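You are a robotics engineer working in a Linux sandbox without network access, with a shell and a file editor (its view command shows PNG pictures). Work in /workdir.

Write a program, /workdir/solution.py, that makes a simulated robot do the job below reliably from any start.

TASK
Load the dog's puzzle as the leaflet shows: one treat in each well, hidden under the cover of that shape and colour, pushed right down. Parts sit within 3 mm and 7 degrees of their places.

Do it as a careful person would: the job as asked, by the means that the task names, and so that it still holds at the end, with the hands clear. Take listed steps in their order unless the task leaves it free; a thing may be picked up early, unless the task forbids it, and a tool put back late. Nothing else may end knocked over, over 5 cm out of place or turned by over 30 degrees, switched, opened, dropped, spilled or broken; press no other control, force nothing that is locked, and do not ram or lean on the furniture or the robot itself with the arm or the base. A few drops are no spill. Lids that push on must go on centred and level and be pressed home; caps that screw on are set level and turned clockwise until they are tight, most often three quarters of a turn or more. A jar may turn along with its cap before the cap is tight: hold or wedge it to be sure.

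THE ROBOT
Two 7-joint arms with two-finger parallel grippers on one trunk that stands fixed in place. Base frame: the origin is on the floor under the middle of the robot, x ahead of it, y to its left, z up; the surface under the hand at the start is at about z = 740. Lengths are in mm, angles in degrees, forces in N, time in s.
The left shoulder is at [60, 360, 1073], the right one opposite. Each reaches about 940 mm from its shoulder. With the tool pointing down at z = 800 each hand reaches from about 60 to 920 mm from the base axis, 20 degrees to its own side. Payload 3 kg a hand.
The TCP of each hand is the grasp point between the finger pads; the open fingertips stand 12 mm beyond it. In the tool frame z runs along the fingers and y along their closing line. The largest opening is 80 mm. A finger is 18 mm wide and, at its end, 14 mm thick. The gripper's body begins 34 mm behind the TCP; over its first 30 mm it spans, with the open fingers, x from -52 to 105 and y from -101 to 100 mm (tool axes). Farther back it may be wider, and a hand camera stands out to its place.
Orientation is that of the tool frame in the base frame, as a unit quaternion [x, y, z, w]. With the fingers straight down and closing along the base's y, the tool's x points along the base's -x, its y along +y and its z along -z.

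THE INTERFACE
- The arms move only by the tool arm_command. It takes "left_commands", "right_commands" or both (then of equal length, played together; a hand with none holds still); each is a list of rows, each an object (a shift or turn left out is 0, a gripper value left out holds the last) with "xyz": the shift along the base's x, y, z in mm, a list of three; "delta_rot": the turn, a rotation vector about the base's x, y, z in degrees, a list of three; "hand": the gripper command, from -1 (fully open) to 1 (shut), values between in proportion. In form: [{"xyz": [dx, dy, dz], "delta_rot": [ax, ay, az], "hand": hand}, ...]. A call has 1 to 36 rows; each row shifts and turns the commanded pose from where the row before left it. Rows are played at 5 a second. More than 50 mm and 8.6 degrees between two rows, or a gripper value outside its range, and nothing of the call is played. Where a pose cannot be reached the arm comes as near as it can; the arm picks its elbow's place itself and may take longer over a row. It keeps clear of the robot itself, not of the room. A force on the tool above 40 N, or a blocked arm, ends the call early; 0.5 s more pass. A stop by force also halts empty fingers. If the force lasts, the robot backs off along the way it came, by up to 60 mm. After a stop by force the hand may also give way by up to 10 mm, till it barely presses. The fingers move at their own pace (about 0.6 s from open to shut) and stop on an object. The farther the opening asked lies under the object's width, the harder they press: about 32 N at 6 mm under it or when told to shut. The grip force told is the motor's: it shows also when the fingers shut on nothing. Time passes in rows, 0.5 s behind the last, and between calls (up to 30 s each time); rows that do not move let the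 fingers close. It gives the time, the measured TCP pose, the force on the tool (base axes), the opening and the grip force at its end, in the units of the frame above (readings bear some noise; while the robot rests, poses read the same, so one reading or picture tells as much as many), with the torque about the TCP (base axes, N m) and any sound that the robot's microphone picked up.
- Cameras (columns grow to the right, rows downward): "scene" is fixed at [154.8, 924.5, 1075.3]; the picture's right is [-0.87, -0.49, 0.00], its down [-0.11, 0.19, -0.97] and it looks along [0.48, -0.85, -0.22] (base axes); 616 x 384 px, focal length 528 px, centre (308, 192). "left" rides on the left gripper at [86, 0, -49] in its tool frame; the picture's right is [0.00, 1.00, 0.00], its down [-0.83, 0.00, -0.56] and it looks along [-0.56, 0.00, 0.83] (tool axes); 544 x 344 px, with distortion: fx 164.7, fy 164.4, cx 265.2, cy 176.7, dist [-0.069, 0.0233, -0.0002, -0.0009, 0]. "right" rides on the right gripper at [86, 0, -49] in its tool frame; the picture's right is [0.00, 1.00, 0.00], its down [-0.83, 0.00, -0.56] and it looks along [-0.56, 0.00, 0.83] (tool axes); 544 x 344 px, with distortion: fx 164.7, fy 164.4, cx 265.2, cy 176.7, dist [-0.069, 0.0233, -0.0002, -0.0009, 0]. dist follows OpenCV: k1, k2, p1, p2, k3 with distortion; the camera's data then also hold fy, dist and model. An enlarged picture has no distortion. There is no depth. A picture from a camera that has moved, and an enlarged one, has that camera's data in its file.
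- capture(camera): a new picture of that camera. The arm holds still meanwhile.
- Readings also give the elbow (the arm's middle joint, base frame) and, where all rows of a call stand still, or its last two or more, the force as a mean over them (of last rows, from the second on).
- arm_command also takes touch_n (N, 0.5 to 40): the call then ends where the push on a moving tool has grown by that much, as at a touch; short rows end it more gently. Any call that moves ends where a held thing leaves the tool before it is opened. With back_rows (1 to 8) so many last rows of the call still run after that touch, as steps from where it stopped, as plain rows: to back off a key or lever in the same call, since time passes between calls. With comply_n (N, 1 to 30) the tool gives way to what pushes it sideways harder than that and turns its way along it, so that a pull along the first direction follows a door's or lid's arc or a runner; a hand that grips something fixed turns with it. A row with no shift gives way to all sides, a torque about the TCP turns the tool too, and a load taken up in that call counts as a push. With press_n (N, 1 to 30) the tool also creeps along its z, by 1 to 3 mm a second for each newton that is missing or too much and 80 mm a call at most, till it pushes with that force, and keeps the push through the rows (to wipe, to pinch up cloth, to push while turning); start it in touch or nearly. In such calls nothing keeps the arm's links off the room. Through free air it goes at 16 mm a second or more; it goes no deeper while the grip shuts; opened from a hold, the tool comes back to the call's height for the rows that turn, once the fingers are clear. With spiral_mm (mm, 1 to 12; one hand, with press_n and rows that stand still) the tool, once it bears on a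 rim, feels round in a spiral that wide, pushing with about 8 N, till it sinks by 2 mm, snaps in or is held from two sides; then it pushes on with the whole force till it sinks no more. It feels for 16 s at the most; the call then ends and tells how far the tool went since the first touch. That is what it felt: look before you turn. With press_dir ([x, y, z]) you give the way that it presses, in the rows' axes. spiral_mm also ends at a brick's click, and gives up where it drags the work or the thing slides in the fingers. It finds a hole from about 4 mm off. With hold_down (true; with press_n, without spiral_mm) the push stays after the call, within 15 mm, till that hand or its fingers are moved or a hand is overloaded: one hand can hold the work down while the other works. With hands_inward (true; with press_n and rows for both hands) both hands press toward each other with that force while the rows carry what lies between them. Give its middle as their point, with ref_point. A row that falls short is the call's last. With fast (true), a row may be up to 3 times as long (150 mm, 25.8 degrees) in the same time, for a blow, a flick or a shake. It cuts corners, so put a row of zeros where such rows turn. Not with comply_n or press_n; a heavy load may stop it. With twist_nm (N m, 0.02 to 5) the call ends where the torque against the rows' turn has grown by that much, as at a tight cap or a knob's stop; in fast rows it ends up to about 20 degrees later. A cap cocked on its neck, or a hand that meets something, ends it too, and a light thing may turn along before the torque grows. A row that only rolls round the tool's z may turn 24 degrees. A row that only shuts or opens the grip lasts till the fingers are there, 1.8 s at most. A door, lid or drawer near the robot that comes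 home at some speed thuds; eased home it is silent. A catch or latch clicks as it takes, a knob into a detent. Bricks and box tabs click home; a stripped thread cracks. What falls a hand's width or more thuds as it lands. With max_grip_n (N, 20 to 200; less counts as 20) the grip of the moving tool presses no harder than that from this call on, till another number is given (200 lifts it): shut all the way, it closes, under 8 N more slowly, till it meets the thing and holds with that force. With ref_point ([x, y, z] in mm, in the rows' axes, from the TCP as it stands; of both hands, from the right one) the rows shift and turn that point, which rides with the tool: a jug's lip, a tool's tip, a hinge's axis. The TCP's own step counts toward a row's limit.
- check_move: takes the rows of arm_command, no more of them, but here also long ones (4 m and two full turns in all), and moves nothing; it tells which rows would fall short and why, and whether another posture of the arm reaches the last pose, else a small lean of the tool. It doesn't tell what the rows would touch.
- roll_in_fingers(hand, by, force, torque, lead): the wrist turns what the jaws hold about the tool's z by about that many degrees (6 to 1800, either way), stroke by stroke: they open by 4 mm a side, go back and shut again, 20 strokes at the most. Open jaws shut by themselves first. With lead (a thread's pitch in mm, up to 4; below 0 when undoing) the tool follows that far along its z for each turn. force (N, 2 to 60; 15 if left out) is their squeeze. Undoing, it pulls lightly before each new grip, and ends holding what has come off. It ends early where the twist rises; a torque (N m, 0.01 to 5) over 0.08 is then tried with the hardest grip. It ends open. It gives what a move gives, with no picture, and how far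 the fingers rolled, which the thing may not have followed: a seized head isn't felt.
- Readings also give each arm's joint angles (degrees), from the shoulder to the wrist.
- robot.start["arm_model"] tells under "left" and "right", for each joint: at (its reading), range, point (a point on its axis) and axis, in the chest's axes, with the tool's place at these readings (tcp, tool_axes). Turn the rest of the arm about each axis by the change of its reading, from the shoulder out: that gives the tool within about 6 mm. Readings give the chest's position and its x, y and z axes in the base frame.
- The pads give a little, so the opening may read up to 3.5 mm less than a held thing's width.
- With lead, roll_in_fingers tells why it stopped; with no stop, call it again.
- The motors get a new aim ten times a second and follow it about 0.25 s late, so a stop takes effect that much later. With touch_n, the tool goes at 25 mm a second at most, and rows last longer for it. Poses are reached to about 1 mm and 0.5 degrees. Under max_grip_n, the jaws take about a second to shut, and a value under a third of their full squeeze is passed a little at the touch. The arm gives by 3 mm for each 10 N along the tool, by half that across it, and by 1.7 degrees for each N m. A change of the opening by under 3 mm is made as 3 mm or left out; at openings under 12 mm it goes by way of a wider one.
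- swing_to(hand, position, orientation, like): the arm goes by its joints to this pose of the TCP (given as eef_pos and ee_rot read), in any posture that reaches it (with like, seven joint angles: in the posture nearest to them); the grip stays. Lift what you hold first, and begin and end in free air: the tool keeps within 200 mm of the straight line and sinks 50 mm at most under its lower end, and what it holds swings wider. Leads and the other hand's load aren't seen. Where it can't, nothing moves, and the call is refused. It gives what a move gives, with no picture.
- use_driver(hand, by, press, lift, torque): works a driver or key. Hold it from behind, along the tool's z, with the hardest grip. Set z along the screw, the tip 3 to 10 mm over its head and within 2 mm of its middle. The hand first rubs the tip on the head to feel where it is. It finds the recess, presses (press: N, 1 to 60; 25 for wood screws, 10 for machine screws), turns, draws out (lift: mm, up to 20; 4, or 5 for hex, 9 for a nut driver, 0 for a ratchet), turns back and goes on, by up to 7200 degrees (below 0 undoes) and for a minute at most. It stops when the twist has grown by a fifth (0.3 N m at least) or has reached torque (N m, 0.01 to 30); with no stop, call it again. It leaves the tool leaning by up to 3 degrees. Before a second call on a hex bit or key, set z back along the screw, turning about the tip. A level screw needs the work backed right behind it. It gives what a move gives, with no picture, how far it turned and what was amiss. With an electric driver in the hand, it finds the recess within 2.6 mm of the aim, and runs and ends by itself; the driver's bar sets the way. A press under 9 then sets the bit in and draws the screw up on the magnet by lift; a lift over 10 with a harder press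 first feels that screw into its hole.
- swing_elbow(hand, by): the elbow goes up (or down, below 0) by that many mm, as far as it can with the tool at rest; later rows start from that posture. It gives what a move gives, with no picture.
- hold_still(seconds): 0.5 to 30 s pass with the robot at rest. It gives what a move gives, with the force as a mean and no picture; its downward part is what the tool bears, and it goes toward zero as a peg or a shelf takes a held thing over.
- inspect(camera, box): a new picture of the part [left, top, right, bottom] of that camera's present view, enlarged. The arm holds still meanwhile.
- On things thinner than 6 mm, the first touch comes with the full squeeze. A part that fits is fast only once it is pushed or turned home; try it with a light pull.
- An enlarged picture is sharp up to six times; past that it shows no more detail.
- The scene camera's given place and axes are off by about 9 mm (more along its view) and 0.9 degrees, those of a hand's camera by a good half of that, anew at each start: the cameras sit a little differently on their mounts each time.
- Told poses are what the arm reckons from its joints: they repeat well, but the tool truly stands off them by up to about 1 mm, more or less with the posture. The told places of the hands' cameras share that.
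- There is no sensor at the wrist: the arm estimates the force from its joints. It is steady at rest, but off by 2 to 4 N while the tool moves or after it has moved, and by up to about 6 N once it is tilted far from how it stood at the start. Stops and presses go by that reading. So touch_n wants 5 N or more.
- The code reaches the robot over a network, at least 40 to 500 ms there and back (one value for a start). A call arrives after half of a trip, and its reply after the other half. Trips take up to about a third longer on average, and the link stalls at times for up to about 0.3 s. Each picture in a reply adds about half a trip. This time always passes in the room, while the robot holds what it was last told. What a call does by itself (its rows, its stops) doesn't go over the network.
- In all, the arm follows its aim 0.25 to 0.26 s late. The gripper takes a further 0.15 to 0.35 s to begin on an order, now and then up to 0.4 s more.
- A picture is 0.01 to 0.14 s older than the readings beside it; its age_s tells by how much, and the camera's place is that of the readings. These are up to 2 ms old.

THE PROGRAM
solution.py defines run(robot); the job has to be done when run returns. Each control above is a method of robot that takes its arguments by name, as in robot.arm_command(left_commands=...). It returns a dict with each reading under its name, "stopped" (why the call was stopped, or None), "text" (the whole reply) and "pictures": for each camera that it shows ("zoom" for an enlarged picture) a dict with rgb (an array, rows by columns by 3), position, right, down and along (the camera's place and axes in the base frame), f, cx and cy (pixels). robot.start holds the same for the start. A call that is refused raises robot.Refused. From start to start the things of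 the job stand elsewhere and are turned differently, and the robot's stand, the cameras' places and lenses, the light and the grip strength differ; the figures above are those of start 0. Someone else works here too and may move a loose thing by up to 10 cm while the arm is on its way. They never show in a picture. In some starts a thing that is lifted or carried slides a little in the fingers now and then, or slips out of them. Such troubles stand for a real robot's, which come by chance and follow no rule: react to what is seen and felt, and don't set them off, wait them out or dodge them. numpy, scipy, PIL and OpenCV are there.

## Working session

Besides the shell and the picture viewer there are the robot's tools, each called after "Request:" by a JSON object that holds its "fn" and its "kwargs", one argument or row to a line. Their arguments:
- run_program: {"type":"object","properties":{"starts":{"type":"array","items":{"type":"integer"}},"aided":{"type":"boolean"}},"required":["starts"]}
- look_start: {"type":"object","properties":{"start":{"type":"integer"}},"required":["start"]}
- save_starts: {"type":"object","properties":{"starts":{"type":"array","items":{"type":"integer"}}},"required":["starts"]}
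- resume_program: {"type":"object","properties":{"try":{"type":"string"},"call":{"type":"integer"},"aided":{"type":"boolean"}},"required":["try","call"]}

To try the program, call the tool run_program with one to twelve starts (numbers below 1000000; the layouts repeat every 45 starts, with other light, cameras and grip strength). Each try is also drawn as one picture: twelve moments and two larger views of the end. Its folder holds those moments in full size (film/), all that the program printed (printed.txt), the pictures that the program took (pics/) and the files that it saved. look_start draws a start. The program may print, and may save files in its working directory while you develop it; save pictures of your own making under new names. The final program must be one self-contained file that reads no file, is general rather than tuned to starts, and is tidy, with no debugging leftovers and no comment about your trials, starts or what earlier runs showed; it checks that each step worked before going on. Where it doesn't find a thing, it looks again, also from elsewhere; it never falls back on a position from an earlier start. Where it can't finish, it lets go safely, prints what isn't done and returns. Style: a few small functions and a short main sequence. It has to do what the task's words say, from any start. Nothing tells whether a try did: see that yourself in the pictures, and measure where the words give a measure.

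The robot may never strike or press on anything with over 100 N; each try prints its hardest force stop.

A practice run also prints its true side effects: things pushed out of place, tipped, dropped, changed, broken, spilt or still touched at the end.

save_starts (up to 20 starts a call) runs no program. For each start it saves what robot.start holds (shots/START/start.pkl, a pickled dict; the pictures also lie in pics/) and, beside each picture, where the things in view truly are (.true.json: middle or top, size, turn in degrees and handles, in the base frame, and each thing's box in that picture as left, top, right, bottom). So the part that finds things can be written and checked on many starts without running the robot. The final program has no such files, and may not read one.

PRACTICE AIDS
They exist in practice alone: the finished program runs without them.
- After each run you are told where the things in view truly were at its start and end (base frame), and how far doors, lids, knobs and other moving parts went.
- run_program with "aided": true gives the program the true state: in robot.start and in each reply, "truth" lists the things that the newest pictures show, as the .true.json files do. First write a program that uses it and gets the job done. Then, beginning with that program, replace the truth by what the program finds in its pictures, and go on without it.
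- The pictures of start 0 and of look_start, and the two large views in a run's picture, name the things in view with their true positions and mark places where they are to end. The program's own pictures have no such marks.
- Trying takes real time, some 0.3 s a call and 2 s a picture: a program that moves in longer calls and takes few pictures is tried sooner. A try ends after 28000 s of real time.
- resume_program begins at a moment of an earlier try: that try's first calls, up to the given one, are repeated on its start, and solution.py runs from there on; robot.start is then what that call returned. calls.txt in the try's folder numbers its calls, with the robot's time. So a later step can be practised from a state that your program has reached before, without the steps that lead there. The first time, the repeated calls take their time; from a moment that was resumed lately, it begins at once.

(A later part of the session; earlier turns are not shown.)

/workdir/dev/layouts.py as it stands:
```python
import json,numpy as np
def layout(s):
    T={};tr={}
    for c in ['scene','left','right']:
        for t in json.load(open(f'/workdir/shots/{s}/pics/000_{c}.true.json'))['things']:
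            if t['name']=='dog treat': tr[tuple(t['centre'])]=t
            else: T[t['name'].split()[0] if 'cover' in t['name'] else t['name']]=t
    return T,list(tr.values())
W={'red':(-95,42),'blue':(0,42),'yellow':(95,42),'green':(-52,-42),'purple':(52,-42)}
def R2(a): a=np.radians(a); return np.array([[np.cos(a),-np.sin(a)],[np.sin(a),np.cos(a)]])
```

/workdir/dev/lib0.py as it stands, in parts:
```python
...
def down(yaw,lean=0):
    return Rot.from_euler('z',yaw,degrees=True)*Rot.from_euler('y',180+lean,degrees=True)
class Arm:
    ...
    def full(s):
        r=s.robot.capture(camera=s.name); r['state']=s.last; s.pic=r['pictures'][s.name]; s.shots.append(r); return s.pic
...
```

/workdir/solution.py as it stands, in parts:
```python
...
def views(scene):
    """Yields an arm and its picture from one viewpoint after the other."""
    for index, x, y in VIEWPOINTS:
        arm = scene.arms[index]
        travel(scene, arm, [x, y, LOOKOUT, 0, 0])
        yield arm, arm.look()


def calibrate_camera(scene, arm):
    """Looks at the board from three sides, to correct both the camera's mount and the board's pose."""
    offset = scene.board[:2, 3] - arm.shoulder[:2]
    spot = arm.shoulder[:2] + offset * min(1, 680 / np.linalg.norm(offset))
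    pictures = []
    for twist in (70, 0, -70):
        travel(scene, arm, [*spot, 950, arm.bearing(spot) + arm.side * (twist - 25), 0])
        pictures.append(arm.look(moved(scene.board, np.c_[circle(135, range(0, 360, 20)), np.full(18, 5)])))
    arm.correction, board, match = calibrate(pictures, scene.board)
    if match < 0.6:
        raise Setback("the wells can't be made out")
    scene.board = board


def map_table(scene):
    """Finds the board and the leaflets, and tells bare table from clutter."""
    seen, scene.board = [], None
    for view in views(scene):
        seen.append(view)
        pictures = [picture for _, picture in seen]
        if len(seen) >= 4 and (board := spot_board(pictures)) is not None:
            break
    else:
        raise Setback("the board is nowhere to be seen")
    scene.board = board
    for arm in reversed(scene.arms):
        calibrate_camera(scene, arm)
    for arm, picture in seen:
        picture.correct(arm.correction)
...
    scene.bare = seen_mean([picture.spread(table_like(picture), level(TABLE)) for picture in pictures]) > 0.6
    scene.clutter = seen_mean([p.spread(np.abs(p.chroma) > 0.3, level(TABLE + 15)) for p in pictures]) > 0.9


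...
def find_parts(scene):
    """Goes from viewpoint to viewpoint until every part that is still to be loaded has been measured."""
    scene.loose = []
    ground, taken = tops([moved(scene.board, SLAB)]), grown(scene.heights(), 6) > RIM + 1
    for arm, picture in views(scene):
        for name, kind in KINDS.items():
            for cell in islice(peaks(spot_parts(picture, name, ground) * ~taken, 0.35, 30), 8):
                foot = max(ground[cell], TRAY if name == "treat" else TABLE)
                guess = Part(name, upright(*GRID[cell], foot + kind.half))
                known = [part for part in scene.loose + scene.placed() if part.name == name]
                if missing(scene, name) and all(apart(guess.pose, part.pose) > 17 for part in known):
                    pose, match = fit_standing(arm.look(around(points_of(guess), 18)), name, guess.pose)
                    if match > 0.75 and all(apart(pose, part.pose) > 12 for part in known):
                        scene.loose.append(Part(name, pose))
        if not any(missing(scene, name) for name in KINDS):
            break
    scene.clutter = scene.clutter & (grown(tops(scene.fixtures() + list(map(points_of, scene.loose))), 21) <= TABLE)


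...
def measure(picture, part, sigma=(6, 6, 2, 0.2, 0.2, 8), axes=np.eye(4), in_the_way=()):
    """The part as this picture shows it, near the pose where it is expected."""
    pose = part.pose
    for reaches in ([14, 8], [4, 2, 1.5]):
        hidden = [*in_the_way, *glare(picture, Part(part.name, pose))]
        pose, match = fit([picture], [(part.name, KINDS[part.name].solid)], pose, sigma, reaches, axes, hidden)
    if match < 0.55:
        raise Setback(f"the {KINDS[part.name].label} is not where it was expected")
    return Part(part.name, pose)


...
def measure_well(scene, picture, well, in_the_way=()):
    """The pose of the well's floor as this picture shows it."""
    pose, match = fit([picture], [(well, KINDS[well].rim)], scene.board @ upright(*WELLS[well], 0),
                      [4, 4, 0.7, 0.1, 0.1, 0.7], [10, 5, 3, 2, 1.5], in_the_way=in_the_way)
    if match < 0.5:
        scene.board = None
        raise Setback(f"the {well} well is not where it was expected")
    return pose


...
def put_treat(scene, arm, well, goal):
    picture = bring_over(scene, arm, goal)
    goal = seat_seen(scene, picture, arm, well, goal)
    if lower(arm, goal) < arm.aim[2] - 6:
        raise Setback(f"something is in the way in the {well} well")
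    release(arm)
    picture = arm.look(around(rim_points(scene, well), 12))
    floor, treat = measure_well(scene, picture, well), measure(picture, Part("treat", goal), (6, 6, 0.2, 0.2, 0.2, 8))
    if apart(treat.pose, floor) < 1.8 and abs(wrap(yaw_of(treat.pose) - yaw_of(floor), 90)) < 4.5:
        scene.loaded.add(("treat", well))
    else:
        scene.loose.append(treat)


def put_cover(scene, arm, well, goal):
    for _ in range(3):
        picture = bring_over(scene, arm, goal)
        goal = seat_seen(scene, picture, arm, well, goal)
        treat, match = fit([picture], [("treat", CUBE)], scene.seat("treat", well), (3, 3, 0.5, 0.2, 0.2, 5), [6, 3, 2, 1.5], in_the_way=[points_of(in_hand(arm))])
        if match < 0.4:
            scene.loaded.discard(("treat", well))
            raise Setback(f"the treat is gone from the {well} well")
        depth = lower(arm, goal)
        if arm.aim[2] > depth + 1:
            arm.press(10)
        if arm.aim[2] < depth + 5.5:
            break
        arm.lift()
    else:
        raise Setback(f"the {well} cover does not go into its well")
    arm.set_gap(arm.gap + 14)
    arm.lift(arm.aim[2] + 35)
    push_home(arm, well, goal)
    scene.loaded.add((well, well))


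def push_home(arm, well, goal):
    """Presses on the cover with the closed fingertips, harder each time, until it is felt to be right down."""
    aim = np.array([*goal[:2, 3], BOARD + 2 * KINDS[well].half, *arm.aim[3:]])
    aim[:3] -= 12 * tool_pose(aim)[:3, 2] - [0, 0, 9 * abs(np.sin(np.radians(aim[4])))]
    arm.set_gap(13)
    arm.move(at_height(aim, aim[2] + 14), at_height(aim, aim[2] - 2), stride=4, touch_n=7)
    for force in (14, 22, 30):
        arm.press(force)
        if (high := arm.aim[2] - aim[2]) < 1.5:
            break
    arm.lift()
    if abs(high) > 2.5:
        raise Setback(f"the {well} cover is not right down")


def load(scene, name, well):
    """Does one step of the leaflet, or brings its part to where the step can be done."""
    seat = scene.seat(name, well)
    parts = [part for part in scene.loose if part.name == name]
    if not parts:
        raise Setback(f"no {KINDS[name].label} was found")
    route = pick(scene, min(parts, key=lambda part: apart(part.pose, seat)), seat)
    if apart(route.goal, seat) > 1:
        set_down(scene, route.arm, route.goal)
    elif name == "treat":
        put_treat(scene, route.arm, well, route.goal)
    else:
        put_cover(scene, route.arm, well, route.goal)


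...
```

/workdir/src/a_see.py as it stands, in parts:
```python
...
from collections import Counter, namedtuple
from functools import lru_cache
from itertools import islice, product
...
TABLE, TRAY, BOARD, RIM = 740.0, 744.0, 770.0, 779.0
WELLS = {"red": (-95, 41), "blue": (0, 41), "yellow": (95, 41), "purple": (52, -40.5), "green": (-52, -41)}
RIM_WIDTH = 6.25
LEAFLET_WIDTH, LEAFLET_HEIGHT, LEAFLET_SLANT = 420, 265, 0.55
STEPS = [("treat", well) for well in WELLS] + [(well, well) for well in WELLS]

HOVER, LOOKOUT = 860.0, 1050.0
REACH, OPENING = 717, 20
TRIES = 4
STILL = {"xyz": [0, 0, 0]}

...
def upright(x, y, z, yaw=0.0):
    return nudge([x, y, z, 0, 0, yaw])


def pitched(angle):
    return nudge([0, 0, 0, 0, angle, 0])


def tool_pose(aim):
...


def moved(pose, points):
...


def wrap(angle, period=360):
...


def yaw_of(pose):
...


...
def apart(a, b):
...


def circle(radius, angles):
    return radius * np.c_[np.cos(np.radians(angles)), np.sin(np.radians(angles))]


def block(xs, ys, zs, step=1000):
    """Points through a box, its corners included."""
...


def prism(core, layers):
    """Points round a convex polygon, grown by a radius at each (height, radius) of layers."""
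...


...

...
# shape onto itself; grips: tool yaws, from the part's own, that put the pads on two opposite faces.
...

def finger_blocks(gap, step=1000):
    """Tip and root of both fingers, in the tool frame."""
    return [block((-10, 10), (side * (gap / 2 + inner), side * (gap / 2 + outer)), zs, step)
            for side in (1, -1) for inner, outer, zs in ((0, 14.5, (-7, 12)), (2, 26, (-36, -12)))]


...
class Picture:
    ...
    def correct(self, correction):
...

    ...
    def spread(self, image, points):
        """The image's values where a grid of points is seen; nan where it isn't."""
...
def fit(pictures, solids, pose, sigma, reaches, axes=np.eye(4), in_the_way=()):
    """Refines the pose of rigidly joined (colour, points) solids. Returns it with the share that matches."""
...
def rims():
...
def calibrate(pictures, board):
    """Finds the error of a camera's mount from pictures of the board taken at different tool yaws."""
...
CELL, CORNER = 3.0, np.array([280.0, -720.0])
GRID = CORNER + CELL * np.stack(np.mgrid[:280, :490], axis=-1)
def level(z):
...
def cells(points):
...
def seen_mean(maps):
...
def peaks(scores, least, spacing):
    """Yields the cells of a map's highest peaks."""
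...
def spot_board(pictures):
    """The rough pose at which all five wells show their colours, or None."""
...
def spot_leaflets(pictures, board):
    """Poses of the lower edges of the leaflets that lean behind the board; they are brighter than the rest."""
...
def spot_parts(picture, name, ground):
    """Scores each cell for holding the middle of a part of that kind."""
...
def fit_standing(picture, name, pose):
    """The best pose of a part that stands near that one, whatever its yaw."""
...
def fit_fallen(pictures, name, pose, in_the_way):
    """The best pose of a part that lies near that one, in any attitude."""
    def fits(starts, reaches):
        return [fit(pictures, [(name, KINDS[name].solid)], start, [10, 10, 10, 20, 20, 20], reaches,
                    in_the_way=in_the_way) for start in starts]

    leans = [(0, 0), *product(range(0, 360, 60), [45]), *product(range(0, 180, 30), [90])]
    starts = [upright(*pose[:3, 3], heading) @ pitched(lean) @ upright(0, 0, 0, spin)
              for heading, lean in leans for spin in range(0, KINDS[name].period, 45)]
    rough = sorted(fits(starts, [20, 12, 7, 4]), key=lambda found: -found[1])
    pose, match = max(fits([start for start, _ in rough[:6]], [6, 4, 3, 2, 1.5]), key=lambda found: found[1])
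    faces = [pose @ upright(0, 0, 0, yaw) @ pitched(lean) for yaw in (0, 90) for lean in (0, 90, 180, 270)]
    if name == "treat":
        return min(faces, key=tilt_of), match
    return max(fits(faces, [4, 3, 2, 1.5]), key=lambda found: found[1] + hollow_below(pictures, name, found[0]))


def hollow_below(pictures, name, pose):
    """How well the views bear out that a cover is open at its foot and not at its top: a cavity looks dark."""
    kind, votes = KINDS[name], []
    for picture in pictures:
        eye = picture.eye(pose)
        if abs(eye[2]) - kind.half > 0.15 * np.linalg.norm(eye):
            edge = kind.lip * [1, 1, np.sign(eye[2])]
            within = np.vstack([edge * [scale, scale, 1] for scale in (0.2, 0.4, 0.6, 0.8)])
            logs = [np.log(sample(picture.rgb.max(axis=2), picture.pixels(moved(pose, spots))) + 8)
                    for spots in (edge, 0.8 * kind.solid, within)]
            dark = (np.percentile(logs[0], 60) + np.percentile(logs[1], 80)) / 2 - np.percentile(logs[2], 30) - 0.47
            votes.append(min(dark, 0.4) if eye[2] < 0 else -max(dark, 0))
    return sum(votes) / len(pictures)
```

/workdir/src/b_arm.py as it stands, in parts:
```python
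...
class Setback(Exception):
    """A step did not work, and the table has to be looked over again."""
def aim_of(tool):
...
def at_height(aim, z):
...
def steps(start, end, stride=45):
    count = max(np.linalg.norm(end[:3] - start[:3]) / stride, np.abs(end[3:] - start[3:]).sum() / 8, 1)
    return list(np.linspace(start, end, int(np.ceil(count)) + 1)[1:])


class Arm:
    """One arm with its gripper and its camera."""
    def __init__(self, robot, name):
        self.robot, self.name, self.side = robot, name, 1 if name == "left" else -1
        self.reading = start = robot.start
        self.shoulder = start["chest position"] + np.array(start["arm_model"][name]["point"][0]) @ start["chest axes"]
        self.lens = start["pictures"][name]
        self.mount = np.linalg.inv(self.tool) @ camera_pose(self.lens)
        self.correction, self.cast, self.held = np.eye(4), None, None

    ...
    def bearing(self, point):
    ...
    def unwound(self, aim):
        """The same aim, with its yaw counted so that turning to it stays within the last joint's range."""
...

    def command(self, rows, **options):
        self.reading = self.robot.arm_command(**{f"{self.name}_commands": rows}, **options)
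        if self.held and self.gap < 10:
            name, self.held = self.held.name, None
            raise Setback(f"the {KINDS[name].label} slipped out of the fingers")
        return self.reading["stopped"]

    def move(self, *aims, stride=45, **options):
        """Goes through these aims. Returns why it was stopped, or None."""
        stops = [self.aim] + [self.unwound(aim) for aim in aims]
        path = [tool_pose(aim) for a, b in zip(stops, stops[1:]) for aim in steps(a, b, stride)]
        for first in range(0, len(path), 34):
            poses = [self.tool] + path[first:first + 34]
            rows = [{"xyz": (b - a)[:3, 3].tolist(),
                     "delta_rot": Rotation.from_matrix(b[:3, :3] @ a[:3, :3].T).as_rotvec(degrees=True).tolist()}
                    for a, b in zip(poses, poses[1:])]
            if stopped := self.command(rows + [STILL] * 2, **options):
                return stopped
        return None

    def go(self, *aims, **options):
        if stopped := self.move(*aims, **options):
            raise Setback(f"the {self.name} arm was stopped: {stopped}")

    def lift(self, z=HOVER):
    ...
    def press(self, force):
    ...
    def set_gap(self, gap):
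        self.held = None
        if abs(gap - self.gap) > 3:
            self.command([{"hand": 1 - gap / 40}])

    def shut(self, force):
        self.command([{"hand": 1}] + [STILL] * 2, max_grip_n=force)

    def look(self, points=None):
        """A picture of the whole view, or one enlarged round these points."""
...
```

View /workdir/dev/m.png

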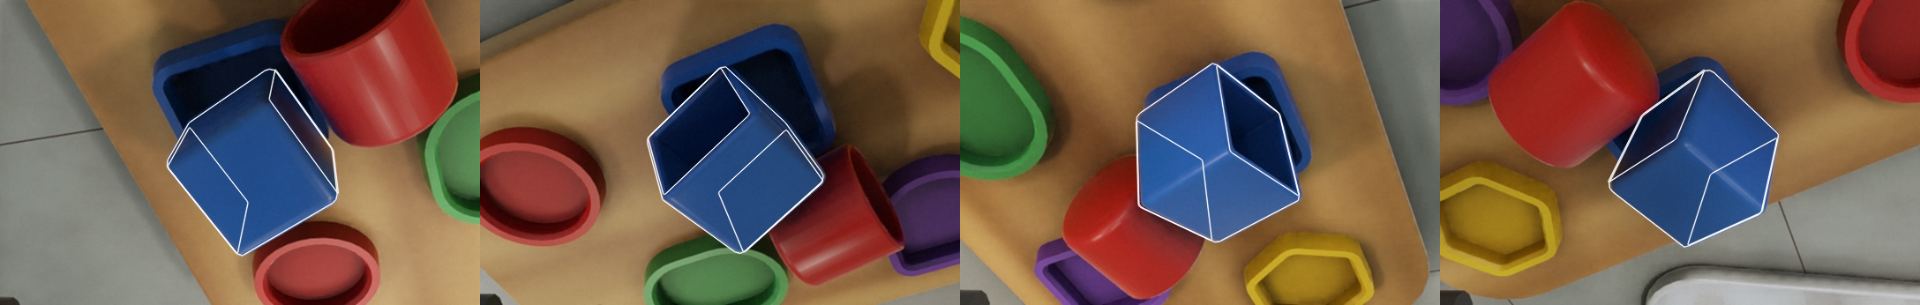

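```bash
cd /workdir; cp -r src /tmp/src_012; python3 - <<'E'
s=open('src/a_see.py').read()
s=s.replace("votes.append(min(dark, 0.4) if eye[2] < 0 else -max(dark, 0))","votes.append(min(dark, 0.6) if eye[2] < 0 else -max(dark, 0) / 2)")
a=s.index("# colour: the two ends"); b=s.index("def finger_blocks")
s=s[:a]+'''# solid, lip, rim: points round the part, along the middle of its wall, and round its well; half: half its height;
# colour: the two ends and the half width of its streak in the log-chroma plane; period: the turn that maps the
# shape onto itself; turns: tool yaws, from the part's own, that put the pads on two opposite sides.
Kind = namedtuple("Kind", "label solid lip rim half colour period turns")


def cover(label, core, radius, colour, period, turn):
    core = np.array(core, float)
    shoulder = [(15.8 + z, radius - 3.25 + r) for r, z in circle(3.1, range(0, 91, 30))]
    solid = prism(core, [(-19, radius - 1.5), (-17.85, radius - 0.35)] + shoulder)
    lip = prism(core, [(19, radius - 1.9)])
    rim = prism(core, [(-0.7, radius + RIM_WIDTH), (RIM - BOARD, radius + RIM_WIDTH)])
    return Kind(f"{label} cover", solid, lip, rim, 19, colour, period, range(0, 360, turn))


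SQUARE = np.array([[1, 1], [-1, 1], [-1, -1], [1, -1]], float)
ARCH = np.r_[circle(17, np.arange(0, 181, 5)) + [0, 2], [[-17, -19], [17, -19]]]
CUBE = prism(6.22 * SQUARE, [(side * (6.2 + z), r) for r, z in circle(2.7, range(0, 91, 30)) for side in (1, -1)])
SLAB = block((-150, 150), (-95, 95), (0, 0))
KINDS = {
    "red": cover("red", [[0, 0]], 21.5, (1.1 - 0.1j, 2.4 - 0.4j, 0.5), 30, 30),
    "blue": cover("blue", 17 * SQUARE, 3, (-0.48 + 0.48j, -1.3 + 0.9j, 0.38), 90, 90),
    "yellow": cover("yellow", circle(20.8, range(0, 360, 60)), 3, (0.12 - 0.68j, 0.25 - 2.2j, 0.2), 60, 60),
    "purple": cover("purple", ARCH, 3, (0.32 + 0.54j, 0.7 + 1.4j, 0.33), 360, 90),
    "green": cover("green", [[8, 0], [-8, 0]], 19.5, (-0.45 - 0.5j, -1.2 - 1j, 0.39), 180, 90),
    "treat": Kind("treat", CUBE, None, None, 9, (0.32 - 0.03j, 0.65 - 0.44j, 0.135), 90, range(0, 360, 90)),
}


'''+s[b:]
s=s.replace('''REACH, OPENING = 717, 20
TRIES = 4
''','''REACH, OPENING, GRIP_HEIGHT, SQUEEZE = 717, 20, 11, 20
TRIES = 10
''')
s=s.replace('''def circle(radius''','''def heading(angle):
    return np.array([np.cos(np.radians(angle)), np.sin(np.radians(angle))])


def circle(radius''')
s=s.replace("return radius * np.c_[np.cos(np.radians(angles)), np.sin(np.radians(angles))]","return radius * heading(angles).T")
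s=s.replace('''upright(*pose[:3, 3], heading) @ pitched(lean) @ upright(0, 0, 0, spin)
              for heading, lean in leans''','''upright(*pose[:3, 3], yaw) @ pitched(lean) @ upright(0, 0, 0, spin)
              for yaw, lean in leans''')
open('src/a_see.py','w').write(s)

s=open('src/b_arm.py').read()
s=s.replace(".sum() / 8, 1)",".sum() / 7, 1)")
s=s.replace("self.correction, self.cast, self.held = np.eye(4), None, None","self.correction, self.cast = np.eye(4), None\n        self.held = self.taken_from = None")
a=s.index("    def command("); b=s.index("    def move(")
s=s[:a]+'''    def command(self, rows, **options):
        gap = self.gap
        try:
            self.reading = self.robot.arm_command(**{f"{self.name}_commands": rows}, **options)
        except self.robot.Refused as refusal:
            raise Setback(f"a move of the {self.name} arm was refused: {refusal}") from None
        stopped = self.reading["stopped"]
        if self.held and (self.gap < gap / 2 or "left the tool" in (stopped or "")):
            label = KINDS[self.held.name].label
            self.set_gap(gap + 14)
            raise Setback(f"the {label} slipped out of the fingers")
        return stopped

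'''+s[b:]
s=s.replace('''        if stopped := self.move(*aims, **options):
            raise Setback(f"the {self.name} arm was stopped: {stopped}")''','''        if self.move(*aims, **options):
            raise Setback(f"the {self.name} arm was stopped on its way")''')
s=s.replace('''[{"hand": 1 - gap / 40}]''','''[{"hand": max(1 - gap / 40, -1)}]''')
s=s.replace('''    def shut(self, force):
        self.command([{"hand": 1}] + [STILL] * 2, max_grip_n=force)''','''    def shut(self):
        self.command([{"hand": 1}] + [STILL] * 2, max_grip_n=SQUEEZE)''')
open('src/b_arm.py','w').write(s)
E
cat > src/c_plan.py <<'E'


# ---------------------------------------------------------------- what is where

Part = namedtuple("Part", "name pose examined", defaults=[False])


def points_of(part):
    return moved(part.pose, KINDS[part.name].solid)


def around(points, margin):
    low, high = points.min(axis=0) - [margin, margin, 0], points.max(axis=0) + [margin, margin, 0]
    return block(*zip(low, high))


def tops(solids):
    """A map of heights over convex solids."""
    heights = np.full(GRID.shape[:2], TABLE, np.float32)
    for points in sorted(solids, key=lambda points: points[:, 2].max()):
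        cv2.fillConvexPoly(heights, cv2.convexHull(cells(points)[:, ::-1].astype(np.int32)), points[:, 2].max())
    return heights


def grown(heights, margin):
    size = 2 * round(margin / CELL) + 1
    return cv2.dilate(heights.astype(np.float32), cv2.getStructuringElement(cv2.MORPH_ELLIPSE, (size, size)))


class Scene:
    """The arms and all that is known of the table."""

    def __init__(self, robot):
        self.arms = [Arm(robot, "left"), Arm(robot, "right")]
        self.board, self.mapped, self.leaflets = None, False, []
        self.clutter = self.bare = np.zeros(GRID.shape[:2], bool)
        self.loose = []       # parts that have been found and are still to be loaded
        self.loaded = set()   # steps that are done
        self.handled = set()  # kinds of part that may no longer stand upright

    def to_do(self):
        return [step for step in STEPS if step not in self.loaded]

    def missing(self, name):
        return sum(step[0] == name for step in self.to_do()) > sum(part.name == name for part in self.loose)

    def floor(self, well):
        return self.board @ upright(*WELLS[well], 0)

    def rim(self, well):
        return moved(self.floor(well), KINDS[well].rim)

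    def seat(self, name, well):
        return self.floor(well) @ upright(0, 0, KINDS[name].half)

    def parts(self):
        return self.loose + [Part(name, self.seat(name, well)) for name, well in self.loaded]

    def heights(self, without=None):
        fixtures = [] if self.board is None else [moved(self.board, SLAB), *map(self.rim, WELLS)]
        heights = tops(fixtures + [points_of(part) for part in self.parts() if part is not without])
        for leaflet in self.leaflets:
            x, y, _ = np.moveaxis(moved(np.linalg.inv(leaflet), level(TABLE)), -1, 0)
            ramp = np.clip((x + 5) / LEAFLET_SLANT, 0, LEAFLET_HEIGHT) * (np.abs(y) < LEAFLET_WIDTH / 2 + 5)
            heights = np.maximum(heights, TABLE + ramp)
        return heights

    def free_spots(self, without):
        """Places on the bare table, well clear of everything, and near both arms."""
        free = self.bare & (self.heights(without) <= TABLE) & np.all(np.abs(GRID - [570, 0]) < [230, 520], axis=-1)
        room = CELL * cv2.distanceTransform(free.astype(np.uint8), cv2.DIST_L2, 3)
        reach = np.max([np.linalg.norm(GRID - arm.shoulder[:2], axis=-1) for arm in self.arms], axis=0)
        scores = np.where(room > 45, 1000 + 4 * np.minimum(room, 85) - np.maximum(reach, 620), 0)
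        return [GRID[cell] for cell in islice(peaks(scores, 0, 90), 6)]


# ---------------------------------------------------------------- choosing grips and paths

BODY = np.vstack([block((-20, 20), (-102, 102), (-110, -34), 14), block((-53, -30), (-14, 14), (-82, -46), 14),
                  block((30, 108), (-14, 14), (-95, -50), 14), block((-44, 44), (-44, 90), (-300, -110), 30)])

# A grip's turn and lean are the tool's, in the part's frame; its skew is a turn that the closing jaws take out of
# the part; its shift moves the pads toward the wrist. The TURNING ones can roll a part over by a quarter turn.
Grip = namedtuple("Grip", "turn lean skew shift")
Route = namedtuple("Route", "cost arm grip goal")
DIRECT = list(product((0, 10, -10), [0], [0]))
REACHING = list(product((0, 10, 20, 30, -15, -30, -40), (0, 20, -20), (0, 8)))
TURNING = list(product((35, 60, 90, 120, 150, 180, -60, -90, -120, -145), [0], [4]))


@lru_cache
def hand_points(gap):
    return np.vstack(finger_blocks(gap, 8) + [BODY])


@lru_cache
def width(name, turn):
    return round(np.ptp(KINDS[name].solid[:, :2] @ heading(turn + 90)))


def headroom(points, heights):
    rows, columns = np.clip(cells(points), 0, np.array(heights.shape) - 1).T
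    return (points[:, 2] - heights[rows, columns]).min()


def grip_pose(pose, grip):
    """The tool's pose on a part. Over the board, the fingertips stay above the wells' rims."""
    rise = GRIP_HEIGHT * np.sign(90 - abs(grip.lean))
    tool = pose @ upright(0, 0, 0, grip.turn) @ tool_pose([-np.sign(grip.lean) * grip.shift, 0, rise, 0, grip.lean])
    if pose[2, 3] > BOARD:
        tool[2, 3] = max(tool[2, 3], RIM + 14)
    return tool


def taking_aim(pose, grip):
    return aim_of(grip_pose(pose @ upright(0, 0, 0, grip.skew), grip))


class Planner:
    """Rates tool poses, and the ways of carrying one part."""

    def __init__(self, scene, part):
        self.arms, self.name = scene.arms, part.name
        heights = scene.heights(without=part)
        self.tight, self.roomy = grown(heights, 3), grown(np.maximum(heights, TABLE + 30 * scene.clutter), 15)
        self.strain = lru_cache(None)(self.strain)

    def strain(self, arm, gap, *aim):
        """How awkward a tool pose is: infinite where it is out of reach or the hand would touch something."""
        tool, twist = tool_pose(aim), abs(arm.twist(aim))
        stretch, outward = arm.stretch(tool), tool[:2, 2] @ heading(arm.bearing(aim))
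        if stretch > REACH or twist > 152 - abs(aim[4]) / 2 or outward > 0.66 or abs(aim[4]) > 70:
            return np.inf
        points = moved(tool, hand_points(gap))
        if headroom(points, self.tight) < 1:
            return np.inf
        cramped = headroom(points, self.roomy) < 1
        return (twist / 110) ** 4 + abs(aim[4]) / 8 + max(stretch - REACH + 30, 0) / 15 + 3 * cramped

    def effort(self, arm, grip, pose):
        """What it costs to hold the part at that pose, with the tool's yaw there. The jaws close on the level."""
        slant = abs(pose[2, :2] @ heading(grip.turn + 90))
        if slant > 0.55:
            return np.inf, 0
        aim = arm.unwound(aim_of(grip_pose(pose, grip)))
        return 6 * slant + self.strain(arm, width(self.name, grip.turn) + OPENING, *aim.round()), aim[3]

    def router(self, goals, styles):
        """A function that tells the easiest route from a pose to one of these (pose, further cost) goals."""
        grips = [Grip(turn, *style) for turn, style in product(KINDS[self.name].turns, styles)]

        @lru_cache(None)
        def ends(arm, grip):
            rated = [(*self.effort(arm, grip, goal), goal, further) for goal, further in goals]
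            return [(cost + further, yaw, goal) for cost, yaw, goal, further in rated if cost < np.inf]

        def easiest(pose):
            routes = []
            for arm, grip in product(self.arms, grips):
                cost, yaw = self.effort(arm, grip, pose @ upright(0, 0, 0, grip.skew))
                cost += width(self.name, grip.turn) / 5 + abs(grip.skew) / 7 + grip.shift / 6
                routes += [Route(cost + rest + abs(end_yaw - yaw) / 200 + apart(pose, goal) / 500, arm, grip, goal)
                           for rest, end_yaw, goal in (ends(arm, grip) if cost < np.inf else ())]
            return min(routes, key=lambda route: route.cost, default=None)

        return easiest


def alike(name, pose):
    return [pose @ upright(0, 0, 0, yaw) for yaw in range(0, 360, KINDS[name].period)]


def stands(scene, part, lying):
    """Poses in which the part could be put down on the table, upright or on its side."""
    kind = KINDS[part.name]
    rests = [pitched(90) @ upright(0, 0, 0, -turn) for turn in kind.turns if turn < kind.period]
    return [upright(*spot, TABLE - moved(rest, kind.solid)[:, 2].min(), yaw) @ rest
            for spot in scene.free_spots(part) for rest in (rests if lying else [np.eye(4)])
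            for yaw in range(0, 360 if lying else kind.period, 30)]


def plan(scene, part, seat):
    """A route to the seat; failing that, to a stand from which there is one; failing that, to one a step before."""
    planner, goals = Planner(scene, part), [(goal, 0) for goal in alike(part.name, seat)]
    for styles, lying in ((DIRECT, False), (REACHING + TURNING, True)):
        easiest = planner.router(goals, styles)
        if route := easiest(part.pose):
            return route
        goals = [(goal, route.cost) for stand in stands(scene, part, lying) if (route := easiest(stand))
                 for goal in alike(part.name, stand)]
    if route := planner.router(goals, TURNING)(part.pose):
        return route
    raise Setback(f"there is no way to grip the {KINDS[part.name].label}")


def travel(scene, arm, aim):
    """Parks the other arm, then takes this one to the aim along the lowest path that clears everything."""
    for other in scene.arms:
        if other is not arm:
            park(other)
    heights = grown(np.maximum(scene.heights(), TABLE + 35 * scene.clutter), 6)
    body = np.vstack([hand_points(round(arm.gap)), block((-28, 28), (-28, 28), (0, 35 if arm.held else 0), 12)])
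    start, end = arm.aim, arm.unwound(aim)
    lowest = max(start[2], CARRY) if arm.held else max(start[2], end[2], HOVER)
    for z, retreat in [*product((CARRY, 845, HOVER), (0, 80)), (930, 0), (930, 160), (1000, 80), (LOOKOUT, 0)]:
        ends = [at_height(stop, max(z, lowest)) for stop in (start, end)]
        turning = [stop - [retreat, 0, 0, 0, 0] for stop in ends] if retreat else []
        stops = [ends[0], *turning, ends[1]]
        path = [tool_pose(step) for a, b in zip(stops, stops[1:]) for step in steps(a, b, 15)]
        if all(headroom(moved(tool, body), heights) > 4 and arm.stretch(tool) < REACH + 3 for tool in path[:-1]):
            break
    if arm.held:
        arm.lift(stops[0][2])
    arm.go(*stops, end, stride=35 if arm.held else 45)


def park(arm):
    home = np.array([380, 520 * arm.side, LOOKOUT, 0, 0])
    if np.linalg.norm(arm.aim - home) > 10:
        arm.go(at_height(arm.aim - [20, 0, 0, 0, 0], max(arm.aim[2], LOOKOUT - 60)), home)
E
sed -i 's/^HOVER, LOOKOUT = 860.0, 1050.0/CARRY, HOVER, LOOKOUT = 830.0, 860.0, 1050.0/' src/a_see.py
cat > src/d_job.py <<'E'


# ---------------------------------------------------------------- looking the table over

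VIEWPOINTS = [(0, 470, 330), (0, 610, 200), (1, 600, -170), (1, 460, -90),
              (0, 430, 90), (0, 580, 540), (1, 520, -380), (0, 700, 30)]


def views(scene):
    """Yields an arm and its picture from one viewpoint after the other."""
    for index, x, y in VIEWPOINTS:
        arm = scene.arms[index]
        travel(scene, arm, [x, y, LOOKOUT, 0, 0])
        yield arm, arm.look()


def go_over_board(scene, arm, twist):
    offset = scene.board[:2, 3] - arm.shoulder[:2]
    spot = arm.shoulder[:2] + offset * min(1, 680 / np.linalg.norm(offset))
    travel(scene, arm, [*spot, 950, arm.bearing(spot) + arm.side * (twist - 25), 0])


def calibrate_camera(scene, arm):
    """Looks at the board from three sides, to correct both the camera's mount and the board's pose."""
    pictures = []
    for twist in (70, 0, -70):
        go_over_board(scene, arm, twist)
        pictures.append(arm.look(moved(scene.board, prism(np.zeros((1, 2)), [(5, 135)]))))
    correction, board, match = calibrate(pictures, scene.board)
    if match < 0.5:
        raise Setback("the wells can't be made out")
    arm.correction, scene.board = correction, board


def table_like(picture):
    logs = cv2.medianBlur(np.log(picture.rgb.mean(axis=2) + 8), 3)
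    grey = np.abs(picture.chroma) < 0.2
    usual = np.nanmedian(picture.spread(np.where(grey, logs, np.nan), level(TABLE))[30:150, 150:350])
    return grey & (np.abs(logs - usual) < 0.3)


def map_table(scene):
    """Finds the board, the leaflets and the parts, and tells bare table from clutter."""
    seen = []
    for view in views(scene):
        seen.append(view)
        pictures = [picture for _, picture in seen]
        if len(seen) >= 4 and (board := spot_board(pictures)) is not None:
            break
    else:
        raise Setback("the board is nowhere to be seen")
    scene.board, scene.loose = board, []
    for arm in reversed(scene.arms):
        calibrate_camera(scene, arm)
    for arm, picture in seen:
        picture.correct(arm.correction)
    scene.leaflets = spot_leaflets(pictures, scene.board)
    find_parts(scene)
    coloured = seen_mean([p.spread(np.abs(p.chroma) > 0.3, level(TABLE + 15)) for p in pictures]) > 0.9
    scene.clutter = coloured & (grown(scene.heights(), 21) <= TABLE)
    scene.bare = seen_mean([picture.spread(table_like(picture), level(TABLE)) for picture in pictures]) > 0.6
    scene.mapped = True


def guess_parts(scene, picture):
    """Blobs that have the colour and the size of a missing part."""
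    ground, taken = tops([moved(scene.board, SLAB)]), grown(scene.heights(), 6) > RIM + 11
    return [Part(name, upright(*GRID[cell], max(ground[cell], TRAY if name == "treat" else TABLE) + kind.half))
            for name, kind in KINDS.items() if scene.missing(name)
            for cell in islice(peaks(spot_parts(picture, name, ground) * ~taken, 0.3, 2 * kind.half), 12)]


def wanted(scene, part, ruled_out=()):
    known = [other for other in [*scene.parts(), *ruled_out] if other.name == part.name]
    return scene.missing(part.name) and all(apart(part.pose, other.pose) > 14 for other in known)


def examine(scene, guess):
    """Looks at a part from as many sides as an arm can get to. Returns its pose, whichever way up, and the match."""
    planner, centre = Planner(scene, guess), guess.pose[:3, 3]

    def aims(arm):
        for twist in (-130, -45, 45, 130):
            yaw = arm.bearing(centre) - 45 * arm.side + twist
            options = [(*centre[:2] - back * heading(yaw), centre[2] + 85, yaw, 0) for back in (65, 20, 110, -20, 160)]
            yield from islice((aim for aim in options if planner.strain(arm, 80, *aim) < np.inf), 1)

    arm = max(scene.arms, key=lambda arm: len(list(aims(arm))) + arm.side * centre[1] / 5000)
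    pictures = []
    for aim in aims(arm):
        travel(scene, arm, aim)
        arm.set_gap(80)
        pictures.append(arm.look(around(points_of(guess), 26)))
    own_rim = [scene.rim(guess.name)] if guess.name in WELLS else []
    return fit_fallen(pictures, guess.name, guess.pose, own_rim) if pictures else (guess.pose, 0)


def find_parts(scene):
    """Goes from viewpoint to viewpoint until every part that is still to be loaded has been measured."""
    ruled_out = []
    for arm, picture in views(scene):
        guesses = guess_parts(scene, picture)
        for guess in guesses:
            if wanted(scene, guess) and guess.name not in scene.handled - {"treat"}:
                pose, match = fit_standing(arm.look(around(points_of(guess), 18)), guess.name, guess.pose)
                if match > 0.7 and wanted(scene, Part(guess.name, pose)):
                    scene.loose.append(Part(guess.name, pose))
        for guess in guesses:
            is_clutter = scene.clutter[tuple(cells(guess.pose[:2, 3]))]
            if wanted(scene, guess, ruled_out) and guess.name in scene.handled and not is_clutter:
                pose, match = examine(scene, guess)
                if match > 0.48 and wanted(scene, Part(guess.name, pose)):
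                    scene.loose.append(Part(guess.name, pose, examined=True))
                ruled_out.append(guess)
        if not any(map(scene.missing, KINDS)):
            break


# ---------------------------------------------------------------- measuring and checking

def glare(picture, part):
    """A cover's upper half, where it is seen at so flat an angle that it mirrors the room."""
    eye = picture.eye(upright(*part.pose[:3, 3]))
    points = points_of(part) - part.pose[:3, 3]
    flat = part.name != "treat" and eye[2] - KINDS[part.name].half < np.hypot(*eye[:2])
    return [points[points[:, 2] > 0] * [1.05, 1.05, 1] + part.pose[:3, 3]] if flat else []


def measure(picture, part, sigma=(6, 6, 2, 0.2, 0.2, 8), axes=np.eye(4), in_the_way=()):
    """The part as this picture shows it near the pose where it is expected, or None."""
    pose = part.pose
    for reaches in ([14, 8], [4, 2, 1.5]):
        hidden = [*in_the_way, *glare(picture, Part(part.name, pose))]
        pose, match = fit([picture], [(part.name, KINDS[part.name].solid)], pose, sigma, reaches, axes, hidden)
    return Part(part.name, pose) if match > 0.5 else None


def remeasure(scene, arm, part):
    if part.examined:
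        return part
    if not (seen := measure(arm.look(around(points_of(part), 16)), part)):
        raise Setback(f"the {KINDS[part.name].label} is not where it was")
    scene.loose = [seen if other is part else other for other in scene.loose]
    return seen


def measure_well(scene, picture, well, in_the_way=()):
    """The pose of the well's floor as this picture shows it."""
    pose, match = fit([picture], [(well, KINDS[well].rim)], scene.floor(well), [4, 4, 0.7, 0.1, 0.1, 0.7],
                      [10, 5, 3, 2, 1.5], in_the_way=in_the_way)
    if match < 0.4:
        scene.mapped = False
        raise Setback(f"the {well} well is not where it was")
    return pose


def sits_right(picture, name, floor, slack, in_the_way=()):
    """Whether the picture shows the part in the middle of that well, and square to it."""
    expected = Part(name, floor @ upright(0, 0, KINDS[name].half))
    seen = measure(picture, expected, (6, 6, 0.2, 0.2, 0.2, 8 if name == "treat" else 1), in_the_way=in_the_way)
    return seen and apart(seen.pose, floor) < slack and abs(wrap(yaw_of(seen.pose) - yaw_of(floor), 90)) < 2.5 * slack


def review(scene):
    """Looks at each loaded well once more, and takes back the steps that no longer hold."""
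    arm = scene.arms[0]
    go_over_board(scene, arm, 0)
    for well in [well for name, well in sorted(scene.loaded) if name == "treat"]:
        name = well if (well, well) in scene.loaded else "treat"
        part = points_of(Part(name, scene.seat(name, well)))
        picture = arm.look(around(np.vstack([scene.rim(well), part]), 10))
        floor = measure_well(scene, picture, well, [part])
        if not sits_right(picture, name, floor, 2.4 if name == "treat" else 5, [scene.rim(well)] * (name == well)):
            scene.loaded.discard((name, well))


# ---------------------------------------------------------------- handling the parts

def pick(scene, part, seat):
    """Grips the part, measuring it anew from over it and before the fingers close. Returns the route to take."""
    for _ in range(3):
        route, expected = plan(scene, part, seat), part.pose
        arm, size = route.arm, width(part.name, route.grip.turn)
        travel(scene, arm, at_height(taking_aim(part.pose, route.grip), HOVER))
        arm.set_gap(size + OPENING)
        part = remeasure(scene, arm, part)
        if apart(part.pose, expected) < 8:
            break
    aim = taking_aim(part.pose, route.grip)
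    arm.go(at_height(aim, HOVER), at_height(aim, aim[2] + 45), stride=25)
    arm.go(aim, stride=8, touch_n=9)
    part = remeasure(scene, arm, part)
    aim = taking_aim(part.pose, route.grip)
    if np.linalg.norm(aim[:3] - arm.aim[:3]) > 1.5:
        arm.go(aim, stride=2, touch_n=9)
    arm.shut()
    scene.handled.add(part.name)
    if abs(arm.gap - size) > 8:
        arm.set_gap(size + OPENING)
        raise Setback(f"the fingers did not get hold of the {KINDS[part.name].label}")
    arm.held, arm.taken_from = Part(part.name, np.linalg.inv(grip_pose(part.pose, route.grip)) @ part.pose), part.pose
    scene.loose = [other for other in scene.loose if other is not part]
    return route


def in_hand(arm):
    return Part(arm.held.name, arm.tool @ arm.held.pose)


def aim_for(arm, goal):
    """The aim that brings the held part to the goal."""
    aim = aim_of(goal @ np.linalg.inv(arm.held.pose))
    aim[:3] += (goal - tool_pose(aim) @ arm.held.pose)[:3, 3]
    return aim


def lower(arm, aim, z):
    """Goes down over the aim to that height, or until the held part touches."""
    arm.go(at_height(aim, arm.aim[2]), at_height(aim, aim[2] + 14), stride=15)
    arm.move(at_height(aim, z), stride=1.5, touch_n=6)


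def release(arm, rise):
    arm.set_gap(arm.gap + 14)
    arm.lift(arm.aim[2] + rise)


def set_down(scene, arm, goal):
    aim = aim_for(arm, goal)
    travel(scene, arm, at_height(aim, aim[2] + 45))
    lower(arm, aim, aim[2] - 4)
    release(arm, 80)


def line_up(scene, arm, well, goal):
    """Carries the held part over its well and measures both. Returns the picture, the well's floor and the aim."""
    name, aim = arm.held.name, aim_for(arm, goal)
    travel(scene, arm, at_height(aim, max(HOVER, aim[2] + 5.2 * KINDS[name].half)))
    picture = arm.look(np.vstack([around(points_of(in_hand(arm)), 3), around(scene.rim(well), 8)]))
    if not (seen := measure(picture, in_hand(arm), (4, 0.7, 3, 0.7, 4, 1), axes=arm.tool)):
        raise Setback(f"the {KINDS[name].label} sits badly in the fingers")
    arm.held = Part(name, np.linalg.inv(arm.tool) @ seen.pose)
    floor = measure_well(scene, picture, well, [points_of(seen)])
    seats = alike(name, floor @ upright(0, 0, KINDS[name].half))
    return picture, floor, aim_for(arm, min(seats, key=lambda seat: abs(wrap(yaw_of(seat) - yaw_of(goal)))))


def put_treat(scene, arm, well, goal):
    _, _, aim = line_up(scene, arm, well, goal)
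    lower(arm, aim, depth := max(aim[2] - 0.7, RIM + 13.5))
    if arm.aim[2] > depth + 7:
        raise Setback(f"something is in the way in the {well} well")
    release(arm, 68)
    picture = arm.look(around(scene.rim(well), 12))
    if not sits_right(picture, "treat", measure_well(scene, picture, well), 1.8):
        raise Setback(f"the treat is not squarely in the {well} well")


def put_cover(scene, arm, well, goal):
    for _ in range(3):
        picture, floor, aim = line_up(scene, arm, well, goal)
        if not sits_right(picture, "treat", floor, 4.5, [points_of(in_hand(arm))]):
            raise Setback(f"the treat is no longer in the middle of the {well} well")
        lower(arm, aim, aim[2] - 0.7)
        if arm.aim[2] > aim[2] + 1:
            arm.press(10)
        if arm.aim[2] < aim[2] + 5.5:
            release(arm, 35)
            return push_home(arm, well, floor)
    raise Setback(f"the {well} cover does not go into its well")


def push_home(arm, well, floor):
    """Presses on the cover with the closed fingertips, harder each time, until it is felt to be right down."""
    aim = np.array([*floor[:2, 3], BOARD + 2 * KINDS[well].half, *arm.aim[3:]])
    aim[:3] -= 12 * tool_pose(aim)[:3, 2] - [0, 0, 9 * abs(np.sin(np.radians(aim[4])))]
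    arm.set_gap(13)
    arm.move(at_height(aim, aim[2] + 14), at_height(aim, aim[2] - 2), stride=4, touch_n=7)
    for force in (14, 22, 30):
        arm.press(force)
        if (high := arm.aim[2] - aim[2]) < 1.5:
            break
    arm.lift()
    if abs(high) > 2.5:
        raise Setback(f"the {well} cover is not right down")


# ---------------------------------------------------------------- the job

def load(scene, name, well):
    """Does one step of the leaflet, or brings its part nearer to where the step can be done."""
    if scene.missing(name):
        find_parts(scene)
    seat, parts = scene.seat(name, well), [part for part in scene.loose if part.name == name]
    if not parts:
        raise Setback(f"no {KINDS[name].label} was found")
    route = pick(scene, min(parts, key=lambda part: apart(part.pose, seat)), seat)
    if apart(route.goal, seat) > 1:
        set_down(scene, route.arm, route.goal)
    else:
        (put_treat if name == "treat" else put_cover)(scene, route.arm, well, route.goal)
        scene.loaded.add((name, well))


def clear_hands(scene):
    """Puts back what a hand still holds, and raises both."""
    for arm in scene.arms:
        if arm.held:
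            set_down(scene, arm, arm.taken_from)
        arm.lift()


def recover(scene, name):
    """Makes sure of the board and of what is in it, and forgets where the parts of that kind were."""
    clear_hands(scene)
    scene.loose = [part for part in scene.loose if part.name != name]
    if not scene.mapped:
        map_table(scene)
    if scene.loaded:
        review(scene)


def run(robot):
    scene, tries, unsure = Scene(robot), Counter(), True
    while scene.to_do() and tries[step := scene.to_do()[0]] < TRIES:
        tries[step] += 1
        if tries[step] > 3:
            scene.handled.add(step[0])
        try:
            if unsure:
                recover(scene, step[0])
            unsure = False
            load(scene, *scene.to_do()[0])
            if not scene.to_do():
                review(scene)
        except Setback as setback:
            print(f"Looking again: {setback}.")
            unsure = True
    with suppress(Setback):
        clear_hands(scene)
        for arm in scene.arms:
            park(arm)
    for name, well in scene.to_do():
        print(f"Not done: the {KINDS[name].label} is not in the {well} well.")
E
sed -i 's/^from functools import lru_cache/from contextlib import suppress\nfrom functools import lru_cache/' src/a_see.py
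cat > dev/t_plan.py <<'E'
import sys,time,pickle; sys.path[:0]=['/workdir/dev']
from layouts import layout
exec(''.join(open(f'/workdir/src/{f}.py').read() for f in ['a_see','b_arm','c_plan']))
np.set_printoptions(suppress=True,linewidth=200,precision=1)
class Rb: pass
def scene_of(s):
    r=Rb(); r.start=pickle.load(open(f'/workdir/shots/{s}/start.pkl','rb')); sc=Scene(r); T,tr=layout(s); b=T['puzzle board']
    sc.board=upright(*b['centre'][:2],BOARD,b['yaw'])
    sc.loose=[Part(k,upright(*T[k]['centre'],T[k]['yaw'])) for k in WELLS]+[Part('treat',upright(*t['centre'],t['yaw'])) for t in tr]
    LF={4:(901,231,-4),11:(937,186,-8),5:(877,243,0),9:(943,276,2),10:(826,129,-2),20:(868,192,0),30:(832,378,-4)}
    if 'puzzle leaflet' in T: l=T['puzzle leaflet']; sc.leaflets=[upright(*l['centre'][:2],TABLE,l['yaw']+90)@upright(-96.5,0,0)]
    elif s in LF: sc.leaflets=[upright(*LF[s][:2],TABLE,LF[s][2])]
    f=T['feeder']['centre']
    sc.clutter=np.linalg.norm(GRID-f[:2],axis=-1)<75
    tc=np.mean([t['centre'][:2] for t in tr],0)
    sc.bare=(GRID[...,0]>f[0]-385)&(np.linalg.norm(GRID-tc,axis=-1)>115)&(GRID[...,1]>f[1]-120)&(np.linalg.norm(GRID-f[:2],axis=-1)>85)
    return sc
def chain(sc,part,seat,every=False):
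    o=''
    for k in range(4):
        t0=time.time()
        try: r=plan(sc,part,seat)
        except Setback as e: o+=f' {part.name}:NONE'; sc.loose=[p for p in sc.loose if p is not part]; break
        sc.loose=[p for p in sc.loose if p is not part]
        direct=apart(r.goal,seat)<1
        if every or r.grip.lean or not direct or (part.name=='green' and r.grip.turn%180): o+=f' {part.name[0]}:{r.arm.name[0].upper()}{tuple(r.grip)}{"" if direct else ">"+str(r.goal[:2,3])}'+(f'[{time.time()-t0:.0f}s]' if time.time()-t0>3 else '')
        if direct: break
        part=Part(part.name,r.goal); sc.loose.append(part)
    return o
if __name__=='__main__':
  for s in map(int,sys.argv[1:]) if sys.argv[1:] else range(40):
    sc=scene_of(s); o=''
    for name,well in STEPS:
        seat=sc.seat(name,well); c=[p for p in sc.loose if p.name==name]
        if c: o+=chain(sc,min(c,key=lambda p:apart(p.pose,seat)),seat)
        sc.loaded.add((name,well))
    if o: print(s,o,flush=True)
E
python3 dev/t_plan.py
```

```text
0  g:L(180, 10, 0, 0)
1  b:R(90, -30, 0, 0)>[517. -18.]
4  r:R(120, 0, 0, 0)>[514. -81.] b:R(0, 30, 0, 0)>[514. -81.]
5  b:L(270, 10, 0, 0) p:L(180, 20, -20, 0)>[604.  -9.]
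6  b:R(270, 10, 0, 0)
9  b:L(180, 20, 0, 8)>[508.  90.]
11  r:R(120, 30, 0, 0)>[520.  33.] b:L(90, 10, 0, 0)
12  r:R(60, 10, 0, 0)
14  b:R(90, 10, 0, 8)>[682.  36.]
16  b:R(180, 20, 0, 0)>[508.  90.] g:R(180, 0, 0, 0)>[508.  90.]
17  b:R(180, 10, 0, 0) p:R(180, 10, 0, 0)
19  r:L(150, 10, 0, 0)
20  r:R(150, 0, 0, 0)>[583.  15.] b:L(270, 10, 0, 0)
21  b:L(0, 20, 0, 0)>[430. 225.]
23  b:R(270, 20, 0, 0)>[496. -72.]
24  b:R(0, 10, 0, 0)
25  b:R(90, 10, 0, 0)
28  r:L(150, 10, 0, 0)
30  blue:NONE
31  b:R(270, 35, 0, 4)>[553. -24.]
33  b:L(180, 10, 0, 0)
34  r:R(60, 0, 0, 0)>[679.  27.] blue:NONE
38  r:R(120, 20, 0, 0)>[583. -87.]
```

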